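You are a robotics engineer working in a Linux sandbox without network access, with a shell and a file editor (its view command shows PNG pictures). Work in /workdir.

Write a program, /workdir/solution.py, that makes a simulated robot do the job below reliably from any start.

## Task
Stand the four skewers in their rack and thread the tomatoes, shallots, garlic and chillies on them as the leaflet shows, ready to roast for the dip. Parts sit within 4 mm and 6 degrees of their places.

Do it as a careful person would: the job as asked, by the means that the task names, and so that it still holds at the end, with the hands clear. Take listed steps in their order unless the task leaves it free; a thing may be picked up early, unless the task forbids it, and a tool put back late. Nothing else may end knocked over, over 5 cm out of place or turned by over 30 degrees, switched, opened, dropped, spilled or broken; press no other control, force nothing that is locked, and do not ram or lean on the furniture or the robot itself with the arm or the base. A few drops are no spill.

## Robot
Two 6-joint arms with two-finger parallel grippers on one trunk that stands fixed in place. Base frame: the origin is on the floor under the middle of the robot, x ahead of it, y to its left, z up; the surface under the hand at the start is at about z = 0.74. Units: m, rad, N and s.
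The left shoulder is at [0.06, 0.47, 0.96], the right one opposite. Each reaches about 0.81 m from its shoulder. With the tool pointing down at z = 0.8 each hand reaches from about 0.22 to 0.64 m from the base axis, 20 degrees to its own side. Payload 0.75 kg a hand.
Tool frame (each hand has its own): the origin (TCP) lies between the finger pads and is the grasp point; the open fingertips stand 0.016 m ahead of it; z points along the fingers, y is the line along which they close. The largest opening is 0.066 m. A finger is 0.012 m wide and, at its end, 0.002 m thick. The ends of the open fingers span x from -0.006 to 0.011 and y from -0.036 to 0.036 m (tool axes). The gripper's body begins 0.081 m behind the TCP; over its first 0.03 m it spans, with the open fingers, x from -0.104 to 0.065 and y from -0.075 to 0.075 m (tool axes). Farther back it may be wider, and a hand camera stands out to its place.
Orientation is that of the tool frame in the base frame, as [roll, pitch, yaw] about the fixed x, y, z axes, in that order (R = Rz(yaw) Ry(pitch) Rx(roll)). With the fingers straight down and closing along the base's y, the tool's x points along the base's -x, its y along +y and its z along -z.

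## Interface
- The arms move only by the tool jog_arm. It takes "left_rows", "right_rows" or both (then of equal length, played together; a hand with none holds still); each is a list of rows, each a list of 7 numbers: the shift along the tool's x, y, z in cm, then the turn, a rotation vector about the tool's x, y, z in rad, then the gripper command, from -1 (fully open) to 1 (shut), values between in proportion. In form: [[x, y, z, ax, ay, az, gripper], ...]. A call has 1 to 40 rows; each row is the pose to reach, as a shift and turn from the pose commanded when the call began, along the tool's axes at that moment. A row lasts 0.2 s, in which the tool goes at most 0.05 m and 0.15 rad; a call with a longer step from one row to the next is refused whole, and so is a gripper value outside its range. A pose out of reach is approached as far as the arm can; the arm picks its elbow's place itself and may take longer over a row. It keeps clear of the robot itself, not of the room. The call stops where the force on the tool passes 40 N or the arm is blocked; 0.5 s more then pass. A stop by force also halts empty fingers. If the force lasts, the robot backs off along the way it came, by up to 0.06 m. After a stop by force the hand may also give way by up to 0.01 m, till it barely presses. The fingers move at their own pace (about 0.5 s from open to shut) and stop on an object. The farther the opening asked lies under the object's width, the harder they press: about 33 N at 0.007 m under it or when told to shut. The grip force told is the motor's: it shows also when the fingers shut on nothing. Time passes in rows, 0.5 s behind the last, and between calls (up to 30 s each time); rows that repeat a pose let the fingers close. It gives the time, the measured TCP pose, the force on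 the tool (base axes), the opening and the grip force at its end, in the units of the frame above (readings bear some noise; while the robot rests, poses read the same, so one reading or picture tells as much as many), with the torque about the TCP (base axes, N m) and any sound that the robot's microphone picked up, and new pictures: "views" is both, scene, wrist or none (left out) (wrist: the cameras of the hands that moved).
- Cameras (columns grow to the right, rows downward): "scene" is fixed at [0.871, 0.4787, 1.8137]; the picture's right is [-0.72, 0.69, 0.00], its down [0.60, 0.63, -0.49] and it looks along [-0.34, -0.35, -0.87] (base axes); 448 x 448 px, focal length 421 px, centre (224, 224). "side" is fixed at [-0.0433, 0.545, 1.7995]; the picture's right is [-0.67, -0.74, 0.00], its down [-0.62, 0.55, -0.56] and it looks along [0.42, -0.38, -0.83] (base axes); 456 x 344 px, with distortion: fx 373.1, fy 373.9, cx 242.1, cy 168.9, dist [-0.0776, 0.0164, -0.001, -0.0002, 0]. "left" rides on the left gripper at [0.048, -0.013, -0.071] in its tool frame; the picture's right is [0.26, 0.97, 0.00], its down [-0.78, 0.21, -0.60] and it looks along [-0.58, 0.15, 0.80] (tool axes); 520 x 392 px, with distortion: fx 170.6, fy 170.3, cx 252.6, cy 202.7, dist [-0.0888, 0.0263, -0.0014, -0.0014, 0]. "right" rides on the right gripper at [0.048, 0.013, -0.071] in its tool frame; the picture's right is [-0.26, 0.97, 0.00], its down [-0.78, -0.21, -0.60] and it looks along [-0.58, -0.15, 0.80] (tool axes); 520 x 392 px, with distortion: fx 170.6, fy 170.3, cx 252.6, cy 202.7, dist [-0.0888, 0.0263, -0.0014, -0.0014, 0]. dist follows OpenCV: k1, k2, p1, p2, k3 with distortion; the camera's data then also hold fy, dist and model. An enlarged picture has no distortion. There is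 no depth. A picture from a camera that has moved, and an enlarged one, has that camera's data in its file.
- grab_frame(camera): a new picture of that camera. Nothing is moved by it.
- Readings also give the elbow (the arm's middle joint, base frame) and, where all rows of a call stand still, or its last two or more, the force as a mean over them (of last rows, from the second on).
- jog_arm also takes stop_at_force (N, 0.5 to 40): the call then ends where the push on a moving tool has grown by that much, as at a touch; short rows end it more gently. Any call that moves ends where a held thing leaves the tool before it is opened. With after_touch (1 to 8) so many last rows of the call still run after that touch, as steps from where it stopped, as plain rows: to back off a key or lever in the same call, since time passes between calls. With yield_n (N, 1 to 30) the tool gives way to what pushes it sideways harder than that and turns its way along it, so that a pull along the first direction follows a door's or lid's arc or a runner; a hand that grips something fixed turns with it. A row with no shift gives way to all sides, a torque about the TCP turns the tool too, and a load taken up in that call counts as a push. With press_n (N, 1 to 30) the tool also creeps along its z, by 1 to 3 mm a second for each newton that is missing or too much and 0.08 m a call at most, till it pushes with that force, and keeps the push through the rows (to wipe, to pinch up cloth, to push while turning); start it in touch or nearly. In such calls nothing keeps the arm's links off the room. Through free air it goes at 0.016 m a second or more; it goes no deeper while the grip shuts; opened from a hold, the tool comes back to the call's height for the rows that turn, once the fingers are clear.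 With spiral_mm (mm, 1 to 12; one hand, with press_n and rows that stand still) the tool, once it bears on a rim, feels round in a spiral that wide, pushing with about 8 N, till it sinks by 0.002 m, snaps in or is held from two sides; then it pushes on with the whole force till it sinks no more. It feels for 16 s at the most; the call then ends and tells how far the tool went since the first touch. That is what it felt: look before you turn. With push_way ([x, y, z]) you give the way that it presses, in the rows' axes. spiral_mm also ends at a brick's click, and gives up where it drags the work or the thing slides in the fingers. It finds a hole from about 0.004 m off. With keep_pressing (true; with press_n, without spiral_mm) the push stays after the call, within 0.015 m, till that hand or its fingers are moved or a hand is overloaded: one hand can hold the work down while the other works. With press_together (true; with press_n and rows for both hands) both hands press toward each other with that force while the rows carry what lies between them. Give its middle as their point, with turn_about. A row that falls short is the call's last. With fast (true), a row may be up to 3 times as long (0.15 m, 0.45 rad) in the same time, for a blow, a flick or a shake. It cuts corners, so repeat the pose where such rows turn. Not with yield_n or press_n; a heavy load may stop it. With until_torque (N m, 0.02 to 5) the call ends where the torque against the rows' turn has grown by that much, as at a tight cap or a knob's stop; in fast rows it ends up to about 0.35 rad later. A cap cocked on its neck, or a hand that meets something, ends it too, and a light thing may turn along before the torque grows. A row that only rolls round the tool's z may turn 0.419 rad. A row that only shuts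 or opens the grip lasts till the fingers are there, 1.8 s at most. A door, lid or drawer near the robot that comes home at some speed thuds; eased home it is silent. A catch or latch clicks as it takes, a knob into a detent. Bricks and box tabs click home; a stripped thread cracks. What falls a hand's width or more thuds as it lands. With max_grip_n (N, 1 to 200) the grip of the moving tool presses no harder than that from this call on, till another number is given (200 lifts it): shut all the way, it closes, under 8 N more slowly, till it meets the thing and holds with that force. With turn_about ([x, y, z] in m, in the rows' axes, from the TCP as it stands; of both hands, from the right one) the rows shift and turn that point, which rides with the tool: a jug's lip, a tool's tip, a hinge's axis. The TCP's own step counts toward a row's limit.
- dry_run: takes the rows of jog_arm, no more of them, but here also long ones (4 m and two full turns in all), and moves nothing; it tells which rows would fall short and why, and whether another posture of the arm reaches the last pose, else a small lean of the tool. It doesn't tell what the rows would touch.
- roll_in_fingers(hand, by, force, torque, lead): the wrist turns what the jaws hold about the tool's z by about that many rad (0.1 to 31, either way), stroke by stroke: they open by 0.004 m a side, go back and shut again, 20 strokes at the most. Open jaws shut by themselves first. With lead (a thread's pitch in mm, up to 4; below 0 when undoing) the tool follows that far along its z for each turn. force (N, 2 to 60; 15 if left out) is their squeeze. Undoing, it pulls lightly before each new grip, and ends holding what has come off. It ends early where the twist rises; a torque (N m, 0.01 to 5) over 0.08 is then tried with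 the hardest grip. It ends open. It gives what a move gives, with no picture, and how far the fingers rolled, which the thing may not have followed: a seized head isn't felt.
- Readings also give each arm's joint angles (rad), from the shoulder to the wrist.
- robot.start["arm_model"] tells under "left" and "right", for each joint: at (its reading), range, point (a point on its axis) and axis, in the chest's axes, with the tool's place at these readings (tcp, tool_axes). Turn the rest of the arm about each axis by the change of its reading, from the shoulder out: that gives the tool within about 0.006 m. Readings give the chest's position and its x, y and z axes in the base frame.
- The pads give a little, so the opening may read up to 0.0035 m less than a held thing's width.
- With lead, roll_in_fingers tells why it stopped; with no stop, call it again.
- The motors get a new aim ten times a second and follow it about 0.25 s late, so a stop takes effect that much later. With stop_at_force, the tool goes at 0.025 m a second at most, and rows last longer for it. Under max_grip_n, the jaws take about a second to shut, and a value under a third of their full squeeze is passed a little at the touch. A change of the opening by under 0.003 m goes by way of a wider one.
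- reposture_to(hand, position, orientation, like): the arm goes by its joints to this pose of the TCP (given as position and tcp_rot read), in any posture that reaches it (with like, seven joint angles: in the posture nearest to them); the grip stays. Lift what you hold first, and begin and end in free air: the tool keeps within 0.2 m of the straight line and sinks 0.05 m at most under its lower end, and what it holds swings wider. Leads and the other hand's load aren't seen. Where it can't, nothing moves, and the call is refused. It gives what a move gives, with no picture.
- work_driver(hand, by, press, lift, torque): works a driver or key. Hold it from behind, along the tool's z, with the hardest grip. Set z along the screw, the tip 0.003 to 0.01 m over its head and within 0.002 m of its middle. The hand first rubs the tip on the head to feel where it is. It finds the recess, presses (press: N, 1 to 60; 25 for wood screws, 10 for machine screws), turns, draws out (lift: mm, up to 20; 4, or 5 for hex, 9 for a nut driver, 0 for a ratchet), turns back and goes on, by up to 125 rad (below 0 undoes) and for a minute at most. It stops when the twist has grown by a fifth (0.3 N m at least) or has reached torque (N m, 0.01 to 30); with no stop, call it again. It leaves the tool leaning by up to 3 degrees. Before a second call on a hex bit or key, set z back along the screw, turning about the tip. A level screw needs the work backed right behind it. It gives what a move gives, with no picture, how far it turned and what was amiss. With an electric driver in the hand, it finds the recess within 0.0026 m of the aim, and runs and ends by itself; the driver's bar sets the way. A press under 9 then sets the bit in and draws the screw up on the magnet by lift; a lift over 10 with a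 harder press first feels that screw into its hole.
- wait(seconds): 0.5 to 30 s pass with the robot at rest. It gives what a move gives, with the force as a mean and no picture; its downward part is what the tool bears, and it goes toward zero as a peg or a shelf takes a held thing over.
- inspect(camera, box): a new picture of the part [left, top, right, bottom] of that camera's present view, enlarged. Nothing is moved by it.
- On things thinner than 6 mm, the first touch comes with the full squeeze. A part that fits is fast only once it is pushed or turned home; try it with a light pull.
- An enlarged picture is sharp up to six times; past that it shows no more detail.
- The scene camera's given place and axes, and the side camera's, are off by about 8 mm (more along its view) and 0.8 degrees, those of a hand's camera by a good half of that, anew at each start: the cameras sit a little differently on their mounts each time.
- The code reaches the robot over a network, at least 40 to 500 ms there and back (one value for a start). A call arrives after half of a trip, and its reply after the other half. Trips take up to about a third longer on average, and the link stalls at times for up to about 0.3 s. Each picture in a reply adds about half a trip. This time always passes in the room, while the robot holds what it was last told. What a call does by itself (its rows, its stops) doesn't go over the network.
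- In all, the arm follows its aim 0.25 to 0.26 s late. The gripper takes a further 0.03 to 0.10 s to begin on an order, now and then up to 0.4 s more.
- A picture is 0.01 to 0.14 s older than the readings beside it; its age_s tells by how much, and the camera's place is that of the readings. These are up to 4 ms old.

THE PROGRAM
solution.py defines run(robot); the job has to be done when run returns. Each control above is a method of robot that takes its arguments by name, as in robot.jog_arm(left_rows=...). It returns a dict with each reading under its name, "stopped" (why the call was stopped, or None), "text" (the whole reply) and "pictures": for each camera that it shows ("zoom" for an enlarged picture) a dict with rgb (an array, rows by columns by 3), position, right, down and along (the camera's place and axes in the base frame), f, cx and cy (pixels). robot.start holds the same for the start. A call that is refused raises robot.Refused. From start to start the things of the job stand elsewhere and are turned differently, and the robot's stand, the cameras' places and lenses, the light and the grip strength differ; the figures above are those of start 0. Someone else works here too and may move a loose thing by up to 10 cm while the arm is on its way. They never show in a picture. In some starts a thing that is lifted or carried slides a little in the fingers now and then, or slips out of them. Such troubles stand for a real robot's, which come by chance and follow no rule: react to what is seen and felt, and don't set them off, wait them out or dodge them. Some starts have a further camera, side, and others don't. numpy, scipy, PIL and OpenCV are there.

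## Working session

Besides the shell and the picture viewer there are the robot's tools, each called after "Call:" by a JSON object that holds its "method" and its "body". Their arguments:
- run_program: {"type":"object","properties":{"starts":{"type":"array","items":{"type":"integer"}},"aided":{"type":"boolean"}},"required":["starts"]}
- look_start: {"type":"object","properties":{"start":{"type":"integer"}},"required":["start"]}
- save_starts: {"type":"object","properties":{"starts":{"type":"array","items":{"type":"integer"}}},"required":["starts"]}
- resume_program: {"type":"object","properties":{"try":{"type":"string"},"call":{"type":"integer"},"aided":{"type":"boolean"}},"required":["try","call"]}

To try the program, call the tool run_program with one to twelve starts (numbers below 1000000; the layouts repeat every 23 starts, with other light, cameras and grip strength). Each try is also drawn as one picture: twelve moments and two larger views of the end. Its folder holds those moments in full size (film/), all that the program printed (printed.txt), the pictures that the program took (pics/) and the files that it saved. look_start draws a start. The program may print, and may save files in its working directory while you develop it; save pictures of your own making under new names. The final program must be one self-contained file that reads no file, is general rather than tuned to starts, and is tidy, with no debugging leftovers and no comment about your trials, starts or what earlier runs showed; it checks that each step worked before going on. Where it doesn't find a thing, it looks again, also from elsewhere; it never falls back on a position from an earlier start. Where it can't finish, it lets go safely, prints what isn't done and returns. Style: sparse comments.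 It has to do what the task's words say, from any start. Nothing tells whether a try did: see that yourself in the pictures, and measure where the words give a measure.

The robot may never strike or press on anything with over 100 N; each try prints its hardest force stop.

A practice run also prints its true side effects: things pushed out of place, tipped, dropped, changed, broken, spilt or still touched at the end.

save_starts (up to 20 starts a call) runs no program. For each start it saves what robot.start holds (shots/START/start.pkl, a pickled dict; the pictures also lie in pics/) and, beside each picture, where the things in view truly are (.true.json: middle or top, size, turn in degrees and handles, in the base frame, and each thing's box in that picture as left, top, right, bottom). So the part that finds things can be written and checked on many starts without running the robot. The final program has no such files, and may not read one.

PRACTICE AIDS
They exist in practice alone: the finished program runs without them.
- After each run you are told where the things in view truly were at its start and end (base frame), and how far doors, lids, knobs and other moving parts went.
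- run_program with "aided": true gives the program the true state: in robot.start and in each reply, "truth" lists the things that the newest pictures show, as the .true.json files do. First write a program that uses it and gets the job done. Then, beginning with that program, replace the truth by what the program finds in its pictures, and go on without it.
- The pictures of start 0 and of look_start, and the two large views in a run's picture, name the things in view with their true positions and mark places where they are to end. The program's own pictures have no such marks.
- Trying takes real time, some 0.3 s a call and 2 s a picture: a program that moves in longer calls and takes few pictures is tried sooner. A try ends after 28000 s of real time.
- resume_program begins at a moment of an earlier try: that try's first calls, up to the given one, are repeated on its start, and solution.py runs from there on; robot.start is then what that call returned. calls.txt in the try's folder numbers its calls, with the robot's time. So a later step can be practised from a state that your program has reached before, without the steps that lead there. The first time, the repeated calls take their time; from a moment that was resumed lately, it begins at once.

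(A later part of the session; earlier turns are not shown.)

View /workdir/tmp/a.png

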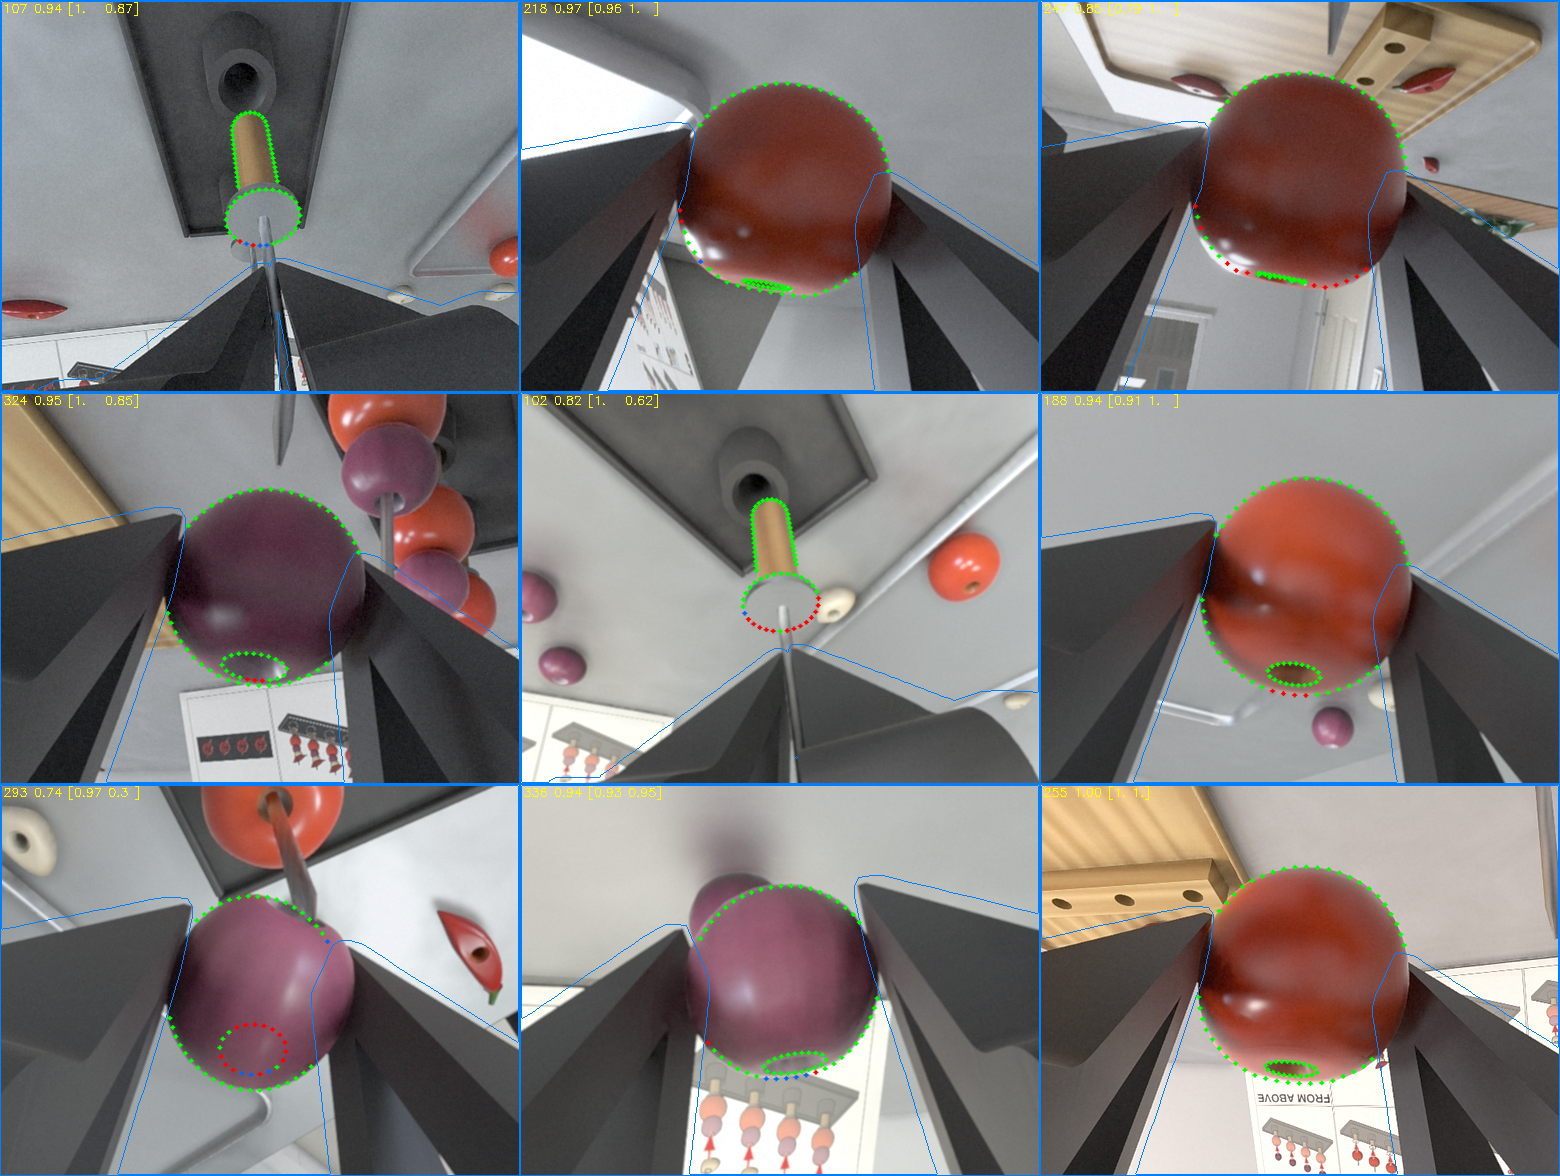

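```bash
cd /workdir; ls; wc -l parts/*; cat dev/build.sh
```

```text
dev
parts
pics
runs
shots
solution.py
start0
tmp
tools
  102 parts/10_kin.py
  177 parts/20_arm.py
  286 parts/30_vision.py
   57 parts/40_models.py
   18 parts/41_shapes.py
   25 parts/42_fixtures.py
  150 parts/50_calib.py
  101 parts/55_layout.py
  111 parts/60_scene.py
  251 parts/70_plan.py
  351 parts/80_job.py
 1629 total
#!/bin/bash
cd /workdir
if [ "$1" = final ]; then cat parts/*.py | grep -v '# dev$' > solution.py; else cat parts/*.py dev/rec.py > solution.py; fi
python -c "import solution" && wc -l solution.py
```

```bash
cd /workdir; cat parts/00* 2>/dev/null; cat parts/10_kin.py parts/20_arm.py
```

```text
from collections import namedtuple
from copy import copy
from functools import cached_property

import cv2
import numpy as np
from scipy.optimize import least_squares, linear_sum_assignment
from scipy.spatial import ConvexHull
from scipy.spatial.transform import Rotation

rad = np.radians
UP = np.array([0.0, 0.0, 1.0])
Pose = namedtuple('Pose', 'point axes')


class Trouble(Exception):
    """A step did not work out."""


def norm(v):
    return np.linalg.norm(v, axis=-1)


def unit(v):
    return v / norm(v)[..., None]


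def wrap(angle, period=2 * np.pi):
    return (angle + period / 2) % period - period / 2


def heading(angle):
    return np.stack([np.cos(angle), np.sin(angle), np.zeros_like(angle)], -1)


def rot(axis, angle):
    angle = np.asarray(angle, float)
    i, j = (axis + 1) % 3, (axis + 2) % 3
    m = np.zeros(angle.shape + (3, 3))
    m[..., axis, axis] = 1
    m[..., i, i] = m[..., j, j] = np.cos(angle)
    m[..., j, i] = np.sin(angle)
    m[..., i, j] = -np.sin(angle)
    return m


def expm(vector):
    return Rotation.from_rotvec(vector).as_matrix()


def logm(matrix):
    return Rotation.from_matrix(matrix).as_rotvec()


def yaw_of(axes):
    return np.arctan2(axes[1, 0] - axes[0, 1], axes[0, 0] + axes[1, 1])


def tool_axes(azimuth, tilt, lean=0.0):
    """Fingers down, tipped towards the azimuth by tilt and across it by lean."""
    return rot(2, azimuth) @ rot(0, lean) @ rot(1, np.pi - np.asarray(tilt))


def carry(frame, pose):
    """A pose given in a frame, in that frame's parent."""
    return Pose(frame[0] + (frame[1] @ pose[0][..., None])[..., 0], frame[1] @ pose[1])


def invert(pose):
    back = np.swapaxes(pose[1], -1, -2)
    return Pose(-(back @ pose[0][..., None])[..., 0], back)


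def lifted(pose, height):
    return Pose(pose[0] + np.asarray(height)[..., None] * UP, pose[1])


# Arm kinematics, from the shoulder.
UPPER_ARM, FOREARM, HAND, BEND = 0.3059, 0.300, 0.1997, 0.1963
JOINT_MIN = np.array([-3.04, -1.80, 0.24, -3.04, 0.03, -3.04])
JOINT_MAX = np.array([3.04, 1.218, 3.09, 3.04, 2.19, 3.04])
JOINT_SPARE = np.array([0.1, 0.04, 0.45, 0.1, 0.2, 0.1])


def forward(q):
    waist = rot(2, q[..., 0])
    fore = waist @ rot(1, q[..., 1] + q[..., 2])
    axes = fore @ rot(2, q[..., 3]) @ rot(1, q[..., 4]) @ rot(2, q[..., 5])
    upper = waist @ rot(1, q[..., 1] + BEND)
    return upper[..., 2] * UPPER_ARM + fore[..., 2] * FOREARM + axes[..., 2] * HAND, axes


def inverse(point, axes):
    wrist = point - HAND * axes[..., 2]
    waist = np.arctan2(wrist[..., 1], wrist[..., 0])
    cosine = (norm(wrist) ** 2 - UPPER_ARM ** 2 - FOREARM ** 2) / (2 * UPPER_ARM * FOREARM)
    elbow = np.arccos(np.clip(cosine, -1, 1))
    upper = np.arctan2(norm(wrist[..., :2]), wrist[..., 2]) - np.arctan2(
        FOREARM * np.sin(elbow), UPPER_ARM + FOREARM * np.cos(elbow))
    m = np.swapaxes(rot(2, waist) @ rot(1, upper + elbow), -1, -2) @ axes
    return np.stack([waist, upper - BEND, elbow + BEND, np.arctan2(m[..., 1, 2], m[..., 0, 2]),
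                     np.arccos(np.clip(m[..., 2, 2], -1, 1)), np.arctan2(m[..., 2, 1], -m[..., 2, 0])], -1)


# Joint friction and sag, in rad at a typical load.
FRICTION = np.array([3.0, 17.0, 8.0, 3.0, 3.8, 3.5]) / 1000
SAG = np.array([0.0, -21.5, -7.0, 0.0, 0.0, 0.0]) / 1000
WIDEST = 0.0661
FINGERTIP = np.array([0.009, 0.0, 0.0146])


def joint_loads(q):
    elbow = UPPER_ARM * np.sin(q[..., 1] + BEND)
    fore = FOREARM * np.sin(q[..., 1] + q[..., 2])
    tip = norm(forward(q)[0][..., :2])
    loads = np.ones(q.shape)
    loads[..., 1] = (2.5 * elbow + 1.5 * fore + tip) / 1.225
    loads[..., 2] = (1.5 * fore + tip - elbow) / 0.75
    return loads


class Arm:
    """One arm. Poses are true ones: its errors are learnt by calibrate()."""

    def __init__(self, robot, side):
        self.robot, self.side = robot, side
        start = robot.start
        self.base = np.array(start['arm_model'][side]['point'][1]) + start['chest position']
        self.errors = np.zeros(15)
        self.white = np.zeros(2)
        self.lag_error = np.zeros((2, 6))
        self.opening = WIDEST
        self.load = self.hold = None
        self.read(start)
        self.sent = self.q.copy()
        picture = start['pictures'][side]
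        point, axes = forward(self.q)
        self.mount = axes.T @ (picture['position'] - point - self.base), axes.T @ picture_axes(picture)

    def read(self, reply):
        self.reply = reply
        axes = Rotation.from_euler('xyz', reply[self.side + '_tcp_rot']).as_matrix()
        self.q = inverse(np.array(reply[self.side + '_position']) - self.base, axes)
        self.width = reply[self.side + '_grip_width']
        self.holds(self.load, self.hold)

    def holds(self, thing, hold):
        self.load, self.hold = thing, hold
        if thing:
            thing.pose = carry(self.pose(), hold)

    def pose(self, q=None):
        point, axes = forward((self.q if q is None else q) + self.errors[:6])
        return Pose(point + self.base + self.errors[6:9], axes)

    def joints(self, point, axes):
        return inverse(point - self.base - self.errors[6:9], axes) - self.errors[:6]

    def eye(self):
        """The camera's place and axes in the tool frame."""
        return self.mount[0] + self.errors[9:12], expm(self.errors[12:]) @ self.mount[1]

    def spare(self, point, axes):
        """How far the pose lies inside the joint ranges; 1 is comfortable, 0 the limit."""
        q = self.joints(point, axes)
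        return (np.minimum(q - JOINT_MIN, JOINT_MAX - q) / JOINT_SPARE).min(-1)

    def resync(self):
        point, axes = forward(self.q + SAG * joint_loads(self.q))
        self.sent = inverse(point, axes)
        self.read(self.robot.reposture_to(
            hand=self.side, position=(point + self.base).tolist(),
            orientation=Rotation.from_matrix(axes).as_euler('xyz').tolist(),
            like=list(self.reply[self.side + '_joint angles'])))

    def send(self, aims, **options):
        """Plays joint aims as rows; returns why it was stopped, or None."""
        path = [self.sent]
        for aim in np.clip(aims, JOINT_MIN, JOINT_MAX):
            (a, b), (first, second) = forward(np.array([path[-1], aim]))
            count = int(max(norm(b - a) / 0.042, norm(logm(first.T @ second)) / 0.135)) + 1
            path.extend(np.linspace(path[-1], aim, count + 1)[1:])
        grip = float(np.clip(1 - 2 * self.opening / WIDEST, -1, 1))
        for k in range(0, len(path) - 1, 40):
            part = np.array(path[k:k + 41])
            points, axes = forward(part)
            rows = np.c_[100 * (points[1:] - points[0]) @ axes[0], logm(axes[0].T @ axes[1:]),
                         np.full(len(part) - 1, grip)]
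            self.read(self.robot.jog_arm(**{self.side + '_rows': rows.tolist()}, **options))
            self.sent = part[-1]
            if self.reply['stopped']:
                self.sent = self.q.copy()
                return self.reply['stopped']
        return None

    def follow(self, path, **options):
        """Moves along joint readings, leading each joint by its friction."""
        path = np.vstack([self.q, path])
        way = np.zeros(path.shape)
        for k in range(1, len(path)):
            ahead = path[min(k + 1, len(path) - 1)] - path[k - 1]
            way[k] = np.clip(way[k - 1] + ahead / 0.0015, -1, 1)
        loads = joint_loads(path)
        lead = loads * SAG + np.abs(loads) * FRICTION * way
        learnt = np.maximum(way, 0) * self.lag_error[1] + np.maximum(-way, 0) * self.lag_error[0]
        aims = path + lead + learnt
        stopped = self.send(aims[[*range(1, len(path)), -1]], **options)
        if not stopped:
            moved = (np.abs(way[-1]) == 1) & (way[-1] * (self.q - path[0]) > 0.001)
            for joint in np.flatnonzero(moved):
                seen = np.clip(self.sent[joint] - self.q[joint] - lead[-1, joint], -0.012, 0.012)
                row = self.lag_error[int(way[-1, joint] > 0)]
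                row[joint] += 0.4 * (seen - row[joint])
        return stopped

    def line(self, point, axes, step=0.03, start=None):
        """Joint path along a straight line."""
        start, start_axes = start or self.pose()
        turn = logm(start_axes.T @ axes)
        count = int(max(norm(point - start) / step, norm(turn) / 0.1)) + 1
        t = np.linspace(0, 1, count + 1)[1:, None]
        return self.joints(start + t * (point - start), start_axes @ expm(t * turn))

    def move(self, point, axes, step=0.03, **options):
        return self.follow(self.line(point, axes, step), **options)

    def settle(self, pose, tolerance, height, tip=np.zeros(3), tries=6):
        """Corrects until tip, a point on the tool, is that near its place, across and in height."""
        def misses(q):
            point, axes = self.pose(q)
            gap = (pose.point + pose.axes @ tip - point - axes @ tip) / [tolerance, tolerance, height]
            return np.r_[gap, logm(pose.axes @ axes.T) / 0.025]

        def size(miss):
            return max(norm(miss[:2]), abs(miss[2]), norm(miss[3:]))

        for attempt in range(tries):
            miss = misses(self.q)
            if size(miss) < 1:
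                return True
            slopes = np.array([miss - misses(self.q + 1e-5 * e) for e in np.eye(6)]).T / 1e-5
            # The shoulder and the elbow stick the most, so they are used last.
            for joints in ([0, 3, 4, 5], [0, 2, 3, 4, 5], [0, 1, 2, 3, 4, 5]):
                step = np.zeros(6)
                system = np.r_[slopes[:, joints] * [[3], [3], [1], [1], [1], [1]], 10 * np.eye(len(joints))]
                step[joints] = np.linalg.lstsq(system, np.r_[miss * [3, 3, 1, 1, 1, 1], step[joints]], rcond=None)[0]
                if size(miss - slopes @ step) < 0.7:
                    break
            if self.move(*pose, step=0.012) if norm(miss[:3] * [tolerance, tolerance, height]) > 0.012 else self.follow([self.q + step]):
                return False
        return size(misses(self.q)) < 1

    def lower(self, pose, step=0.008):
        """Goes down to a pose, the last bit in short moves so as not to overshoot."""
        for share in (0.004, 0, 0):
            gap = self.pose().point[2] - pose.point[2]
            if gap > share + 0.0012 and self.move(*lifted(pose, share), step=step):
                break
        return self.pose().point[2] - pose.point[2]

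    def rest(self, rows=1, **options):
        """Holds still with no push on the joints, so that they don't creep."""
        return self.send([self.q + SAG * joint_loads(self.q)] * rows, **options)

    def set_opening(self, opening, **options):
        self.opening = opening
        return self.send([self.sent] * (3 if opening else 6), **options)

    def look(self, point=None, span=0.1):
        """A picture; with a point, enlarged to show that span around it."""
        if point is None:
            return View(self, self.robot.grab_frame(camera=self.side)['pictures'][self.side])
        whole = View(self, self.robot.start['pictures'][self.side], self.q)
        ring = whole.project(point + span / 2 * heading(np.arange(8) * np.pi / 4) @ whole.axes.T)
        low, high = ring.min(0), ring.max(0)
        half = whole.size / 2 * np.clip(((high - low) / whole.size).max(), 1 / 6, 1)
        middle = np.clip((low + high) / 2, half, whole.size - half)
        box = np.round(np.r_[middle - half, middle + half]).astype(int).tolist()
        return View(self, self.robot.inspect(camera=self.side, box=box)['pictures']['zoom'])
```

```bash
cd /workdir; cat parts/30_vision.py parts/40_models.py
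```

```text
def picture_axes(picture):
    u, _, v = np.linalg.svd(np.c_[picture['right'], picture['down'], picture['along']])
    return u @ v


def ramp(x, low, high):
    return np.clip((x - low) / (high - low), 0, 1)


def chroma(rgb, white):
    """Redness and yellowness against grey."""
    logs = np.log(rgb + 10)
    return logs[..., 0] - logs[..., 1] - white[0], logs[..., 1] - logs[..., 2] - white[1]


def slopes(rgb):
    """How fast light and colour change along the rows."""
    channels = rgb @ np.array([[1 / 3, 1.2, 0], [1 / 3, -1.2, 1.8], [1 / 3, 0, -1.8]], np.float32)
    return norm(np.gradient(channels, axis=1))


def is_red(a, b, light):
    return ramp(a - np.maximum(b - 0.35, 0), 0.4, 0.75) * ramp(b, -0.13, -0.03)


def is_purple(a, b, light):
    return ramp(a, 0.2, 0.42) * ramp(b, -0.03, -0.12)


def is_cream(a, b, light):
    return ramp(b, 0.05, 0.12) * ramp(b, 0.4, 0.28) * ramp(a, 0.3, 0.2) * ramp(a, -0.03, 0.03)


def is_green(a, b, light):
    return ramp(a, -0.05, -0.15)


def is_wood(a, b, light):
    return ramp(b, 0.22, 0.38) * ramp(a, 0.75, 0.55) * ramp(a, 0.0, 0.12)


def is_brown(a, b, light):
    return ramp(a, 0.1, 0.22) * ramp(b, 0.15, 0.3)


def is_grey(a, b, light):
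    return ramp(np.hypot(a, b), 0.25, 0.1)


def is_darker(a, b, light):
    low, high = light.min(-1, keepdims=True), light.max(-1, keepdims=True)
    return ramp(light, high + 1, low) * is_grey(a, b, light)


BLADE = np.array([[9, 0, 15], [-3, 0, 15], [9, 2.5, 15], [-3, 2.5, 15],
                  [13, 4, -44], [-18, 4, -44], [16, 29, -33], [-13, 29, -33]]) / 1000
KNUCKLE = np.array([[x, y, z] for x in (22, -21)
                    for y, z in ((4, -44), (30, -38), (38, -42), (23, -75), (8, -75))]) / 1000


def fingers(width):
    return [(piece + [0, width / 2, 0]) * [1, side, 1] for side in (1, -1) for piece in (BLADE, KNUCKLE)]


class View:
    """A picture of a hand camera with its calibrated place."""

    def __init__(self, arm, picture, q=None):
        self.arm, self.width = arm, arm.width
        self.rgb = picture['rgb']
        self.size = np.array(self.rgb.shape[1::-1])
        self.focal = np.array([picture['f'], picture.get('fy', picture['f'])])
        self.centre = np.array([picture['cx'], picture['cy']]) - 0.5
        self.dist = np.array(picture.get('dist', np.zeros(5)), float)
        if q is None:
            axes = picture_axes(picture) @ arm.mount[1].T
            q = inverse(picture['position'] - axes @ arm.mount[0] - arm.base, axes)
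        self.q = q
        self.place()

    def place(self):
        self.tool = point, axes = self.arm.pose(self.q)
        eye, eye_axes = self.arm.eye()
        self.point, self.axes = point + axes @ eye, axes @ eye_axes
        self.__dict__.pop('hidden', None)

    @cached_property
    def smooth(self):
        return cv2.GaussianBlur(self.rgb.astype(np.float32), (0, 0), 0.6 if self.focal[0] < 300 else 1.0)

    @cached_property
    def grain(self):
        """The slope that noise alone gives."""
        return np.percentile(slopes(self.smooth[::4]), 40) + 0.05

    @cached_property
    def hidden(self):
        """Mask of the fingers and the picture's border."""
        mask = self.shadow([self.tool[0] + piece @ self.tool[1].T for piece in fingers(self.width)])
        mask[:2] = mask[-2:] = mask[:, :2] = mask[:, -2:] = True
        return mask

    def shadow(self, bodies):
        mask = np.zeros(self.size[::-1], np.uint8)
        for body in bodies:
            outline = self.project(silhouette(self, body, 100)[0])
            cv2.fillPoly(mask, [np.clip(outline, -3000, 3000).round().astype(np.int32)], 1)
        reach = 2 * int(self.focal[0] / 130 + 1) + 1
        return cv2.dilate(mask, np.ones((reach, reach), np.uint8)) > 0

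    def without(self, bodies):
        """The same picture with these convex bodies masked as well."""
        view = copy(self)
        view.smooth, view.grain, view.hidden = self.smooth, self.grain, self.hidden | self.shadow(bodies)
        return view

    def in_tool(self):
        """The same picture with its place given in the tool frame."""
        view = self.without([])
        view.point, view.axes = self.arm.eye()
        return view

    def flat(self, points):
        local = (points - self.point) @ self.axes
        return np.clip(local[..., :2] / np.maximum(local[..., 2:], 0.002), -20, 20)

    def project(self, points):
        xy = self.flat(points)
        k1, k2, p1, p2, _ = self.dist
        r2 = np.minimum((xy ** 2).sum(-1, keepdims=True), 6)
        skew = 2 * xy.prod(-1, keepdims=True) * [p1, p2] + (r2 + 2 * xy ** 2) * [p2, p1]
        return self.centre + self.focal * (xy * (1 + k1 * r2 + k2 * r2 ** 2) + skew)

    def rays(self, pixels):
        """Directions in the camera frame."""
        seen = ((np.asarray(pixels, float) - self.centre) / self.focal).reshape(-1, 1, 2)
        xy = cv2.undistortPointsIter(seen, np.eye(3), self.dist, None, None, (cv2.TERM_CRITERIA_COUNT, 25, 0))
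        return unit(np.c_[xy[:, 0], np.ones(len(xy))])

    def at_height(self, rays, z):
        world = rays @ self.axes.T
        return self.point + world * ((z - self.point[2]) / np.minimum(world[..., 2], -1e-3))[..., None]

    def sees(self, points):
        pixels = np.clip(self.project(points).round(), 0, self.size - 1).astype(int)
        return ~self.hidden[pixels[..., 1], pixels[..., 0]]

    def sample(self, pixels):
        pixels = pixels.astype(np.float32)
        return cv2.remap(self.smooth, pixels[..., 0], pixels[..., 1], cv2.INTER_LINEAR,
                         borderMode=cv2.BORDER_REPLICATE)


def silhouette(view, points, count):
    """Points along the outline of a convex body, and the outline's direction there."""
    flat = view.flat(points)
    ring = cv2.convexHull(flat.astype(np.float32), returnPoints=False)[:, 0]
    ring = np.r_[ring, ring[0]]
    length = np.r_[0, np.cumsum(norm(np.diff(flat[ring], axis=0)))]
    at = (np.arange(count) + 0.5) / count * length[-1]
    k = np.clip(np.searchsorted(length, at) - 1, 0, len(ring) - 2)
    t = ((at - length[k]) / (length[k + 1] - length[k] + 1e-12))[:, None]
    first, second = points[ring[k]], points[ring[k + 1]]
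    near, far = (np.maximum((p - view.point) @ view.axes[:, 2:], 0.002) for p in (first, second))
    t = t * near / (t * near + (1 - t) * far)
    return first + t * (second - first), (second - first) / (norm(second - first)[:, None] + 1e-12)


def find_edges(view, pixels, normals, reach, colour, rim):
    """Offsets and strengths of the likeliest edges across an outline; its colour may fade over rim pixels."""
    near, spread = (2, 1) if view.focal[0] < 300 else (3, 2)
    inset = near + rim
    steps = np.arange(-reach - inset, reach + inset + 1)
    across = pixels[:, None] + normals[:, None] * steps[:, None]
    rgb = np.mean([view.sample(across + k * normals[:, None, ::-1] * [1, -1]) for k in (-spread, 0, spread)], 0)

    def shifted(values, by):
        return values[:, inset + by:len(steps) - inset + by]

    light, slope = rgb.mean(-1), slopes(rgb)
    before, here, after = (shifted(slope, k) for k in (-1, 0, 1))
    contrast = here / (shifted(light, 0) + 25)
    strength = contrast / (contrast + 0.02) * ramp(here / view.grain, 1.2, 3) * (here >= before) * (here > after)
    if colour:
        like = colour(*chroma(rgb, view.arm.white), light)
        inside = np.max([shifted(like, -near - k) * (1 - 0.3 * k / (rim + 1)) for k in range(rim + 1)], 0)
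        strength *= (0.25 + 0.75 * inside) * (1 - 0.5 * shifted(like, near))
    offsets = steps[inset:-inset] + 0.5 * (before - after) / np.minimum(before + after - 2 * here, -1e-6)
    best = np.argsort(-strength, axis=1)[:, :5]
    return np.take_along_axis(offsets, best, 1), np.take_along_axis(strength, best, 1)


Part = namedtuple('Part', 'points colour count behind', defaults=[None])
Fit = namedtuple('Fit', 'point axes score count scores')


def measure(views, parts, point, axes, pivot, sigma):
    """Edges near a model's outline: their offsets in metres and how these change with the pose."""
    found = []
    for view in views:
        for number, part in enumerate(parts):
            points, along = silhouette(view, point + part.points @ axes.T, part.count)
            keep = view.sees(points)
            if part.behind is not None:
                cover = cv2.convexHull(view.flat(point + part.behind @ axes.T).astype(np.float32))
                keep &= [cv2.pointPolygonTest(cover, p, True) < -0.005 for p in view.flat(points).tolist()]
            if keep.sum() < 2:
                continue
            points, along = points[keep], along[keep]
            pixels = view.project(points)
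            flow = np.stack([view.project(points + 1e-5 * e) - pixels for e in np.eye(3)], -1) / 1e-5
            tangent = np.einsum('kij,kj->ki', flow, along)
            normals = tangent[:, ::-1] * [1, -1] / (norm(tangent)[:, None] + 1e-9)
            push = np.einsum('ki,kij->kj', normals, flow)
            pixel = 1 / (norm(push) + 1e-9)
            jacobian = np.c_[push, np.cross(points - point - axes @ pivot, push)] * pixel[:, None]
            reach = int(np.clip((2.5 * norm(jacobian * sigma) / pixel).max() + 3, 4, 90))
            offsets, strengths = find_edges(view, pixels, normals, reach, part.colour,
                                            int(min(0.0025 / np.median(pixel), 14)))
            found.append((jacobian, offsets * pixel[:, None], strengths, np.maximum(0.7 * pixel, 0.0003),
                          np.full(len(points), number)))
    return [np.concatenate(column) for column in zip(*found)]


def fit(views, parts, point, axes, sigma, rounds=3, pivot=np.zeros(3)):
    """Fits a model's outline to the pictures. sigma: how far it may be shifted, and turned about pivot."""
    sigma = np.asarray(sigma, float)
    trials = np.random.default_rng(0).normal(size=(400, 6))
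    trials[0] = 0
    total, search = np.zeros(6), sigma
    result = nothing = Fit(point, axes, 0.0, 0, np.zeros(len(parts)))
    for turn in range(rounds):
        edges = measure(views, parts, result.point, result.axes, pivot, search)
        if not edges or len(edges[0]) < 8:
            return nothing
        jacobian, offsets, strengths, noise, numbers = edges
        step, scale, loose = np.zeros(6), 1.0, norm(jacobian * search)
        for _ in range(3 if turn < rounds - 1 else 0):
            steps = step + trials * search * scale
            gaps = (steps @ jacobian.T)[..., None] - offsets
            width = (noise + 0.25 * scale * loose)[:, None]
            scores = (strengths / (1 + (gaps / width) ** 2)).max(-1).mean(-1)
            step = steps[np.argmax(scores - 0.004 * (((total + steps) / sigma) ** 2).sum(-1))]
            scale *= 0.4
        for widen in (2.5, 2, 1.5, 1, 1):
            gaps = offsets - (jacobian @ step)[:, None]
            match = strengths / (1 + (gaps / (widen * noise[:, None])) ** 2) ** 2
            pick = np.arange(len(gaps)), match.argmax(1)
            weight = match[pick] / noise ** 2
            normal = (jacobian.T * weight) @ jacobian + np.diag(1 / sigma ** 2)
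            step = np.linalg.solve(normal, (jacobian.T * weight) @ offsets[pick] - total / sigma ** 2)
        total += step
        good = (ramp(strengths, 0.08, 0.25) * (np.abs(gaps) < 1.5 * noise[:, None])).max(1)
        scores = np.bincount(numbers, good, len(parts)) / np.maximum(np.bincount(numbers, None, len(parts)), 1)
        turned = expm(step[3:]) @ result.axes
        result = Fit(result.point + step[:3] + (result.axes - turned) @ pivot, turned, good.mean(), len(good), scores)
        search = 0.3 * search
    return result


def blobs(view, colour):
    """Patches of a colour: direction, angular radius, length over width and yellowness of each."""
    a, b = chroma(view.smooth, view.arm.white)
    mask = ((colour(a, b, None) > 0.5) & (view.smooth.max(-1) > 45) & ~view.hidden).astype(np.uint8)
    mask = cv2.morphologyEx(mask, cv2.MORPH_CLOSE, np.ones((3, 3), np.uint8))
    edge = cv2.dilate(view.hidden.astype(np.uint8), np.ones((3, 3), np.uint8))
    found = []
    for outline in cv2.findContours(mask, cv2.RETR_EXTERNAL, cv2.CHAIN_APPROX_NONE)[0]:
        outline = outline[:, 0]
        if len(outline) < 10 or edge[outline[:, 1], outline[:, 0]].any():
            continue
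        rays = view.rays(outline)
        middle = unit(rays.mean(0))
        across = unit(np.cross(middle, [0, 1, 0]))
        plane = np.array([across, np.cross(middle, across)])
        flat = (rays @ plane.T / (rays @ middle)[:, None]).astype(np.float32)
        m = cv2.moments(cv2.convexHull(flat) * 1000)
        if m['m00'] < 1:
            continue
        low, high = np.linalg.eigvalsh([[m['mu20'], m['mu11']], [m['mu11'], m['mu02']]])
        ray = unit(middle + np.array([m['m10'], m['m01']]) / m['m00'] / 1000 @ plane)
        found.append((ray, np.sqrt(m['m00'] / np.pi) / 1000, np.sqrt(high / max(low, 1e-9)),
                      np.median(b[outline[:, 1], outline[:, 0]])))
    return found


TABLE = 0.740
PLATE = 0.005


def circle(radius, z, count=24):
    return radius * heading(np.arange(count) * 2 * np.pi / count) + z * UP


def globe(radii, heights, oval=1.0):
    return np.concatenate([circle(r, side * z, 28) for r, z in zip(radii, heights) for side in (1, -1)]) * [oval, 1 / oval, 1]


def loft(xs, ys, widths, heights, half):
    ring = circle(1, 0, 20)[:, [2, 0, 1]]
    points = np.concatenate([ring * [0, w, h] + [x, y, 0] for x, y, w, h in zip(xs, ys, widths, heights)])
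    return np.c_[points[:, :2], np.clip(points[:, 2], -half, half)]


def slab(length, width, low, high, corner=0.001):
    ring = circle(corner, 0, 16)
    ring = ring + np.sign(ring + [1e-9, 2e-9, 0]) * [length / 2 - corner, width / 2 - corner, 0]
    return np.r_[ring + low * UP, ring + high * UP]


def cylinder(radius, low, high):
    return np.r_[circle(radius, low), circle(radius, high)]


def lattice(*ranges):
    return np.stack(np.meshgrid(*ranges, indexing='ij'), -1).reshape(-1, len(ranges))


class Kind:
    """A vegetable, in mm from the middle of its hole. Its heading repeats after period;
    patch and slender bound its look from afar; slant is how far askew it may be gripped;
    beads (x, y, z, radius) stand for its bulk."""
    squeeze, grip = 12, 0.0

    def __init__(self, name, colour, period, patch, slender, slant, points, beads, stem=None, soft=0.0):
        self.name, self.colour, self.period, self.slant = name, colour, period, rad(slant)
        self.patch, self.slender, self.soft = patch, slender, soft
        self.points, self.beads = points / 1000, np.array(beads) / 1000
        self.half = self.points[:, 2].max()
        self.reach = norm(self.points[:, :2]).max()
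        self.parts = [Part(self.points, colour, 60), Part(circle(0.0048, self.half - 0.0003), None, 20)]
        if stem is not None:
            self.parts[0] = self.parts[0]._replace(behind=stem / 1000)
            self.parts.append(Part(stem / 1000, is_green, 20, self.points))

    def held(self, hold):
        """Its parts as they look when the fingers squeeze it."""
        squash = np.eye(3) + self.soft * (0.5 * np.outer(UP, UP) - np.outer(hold.axes[1], hold.axes[1]))
        return [part._replace(points=part.points @ squash) for part in self.parts]
```

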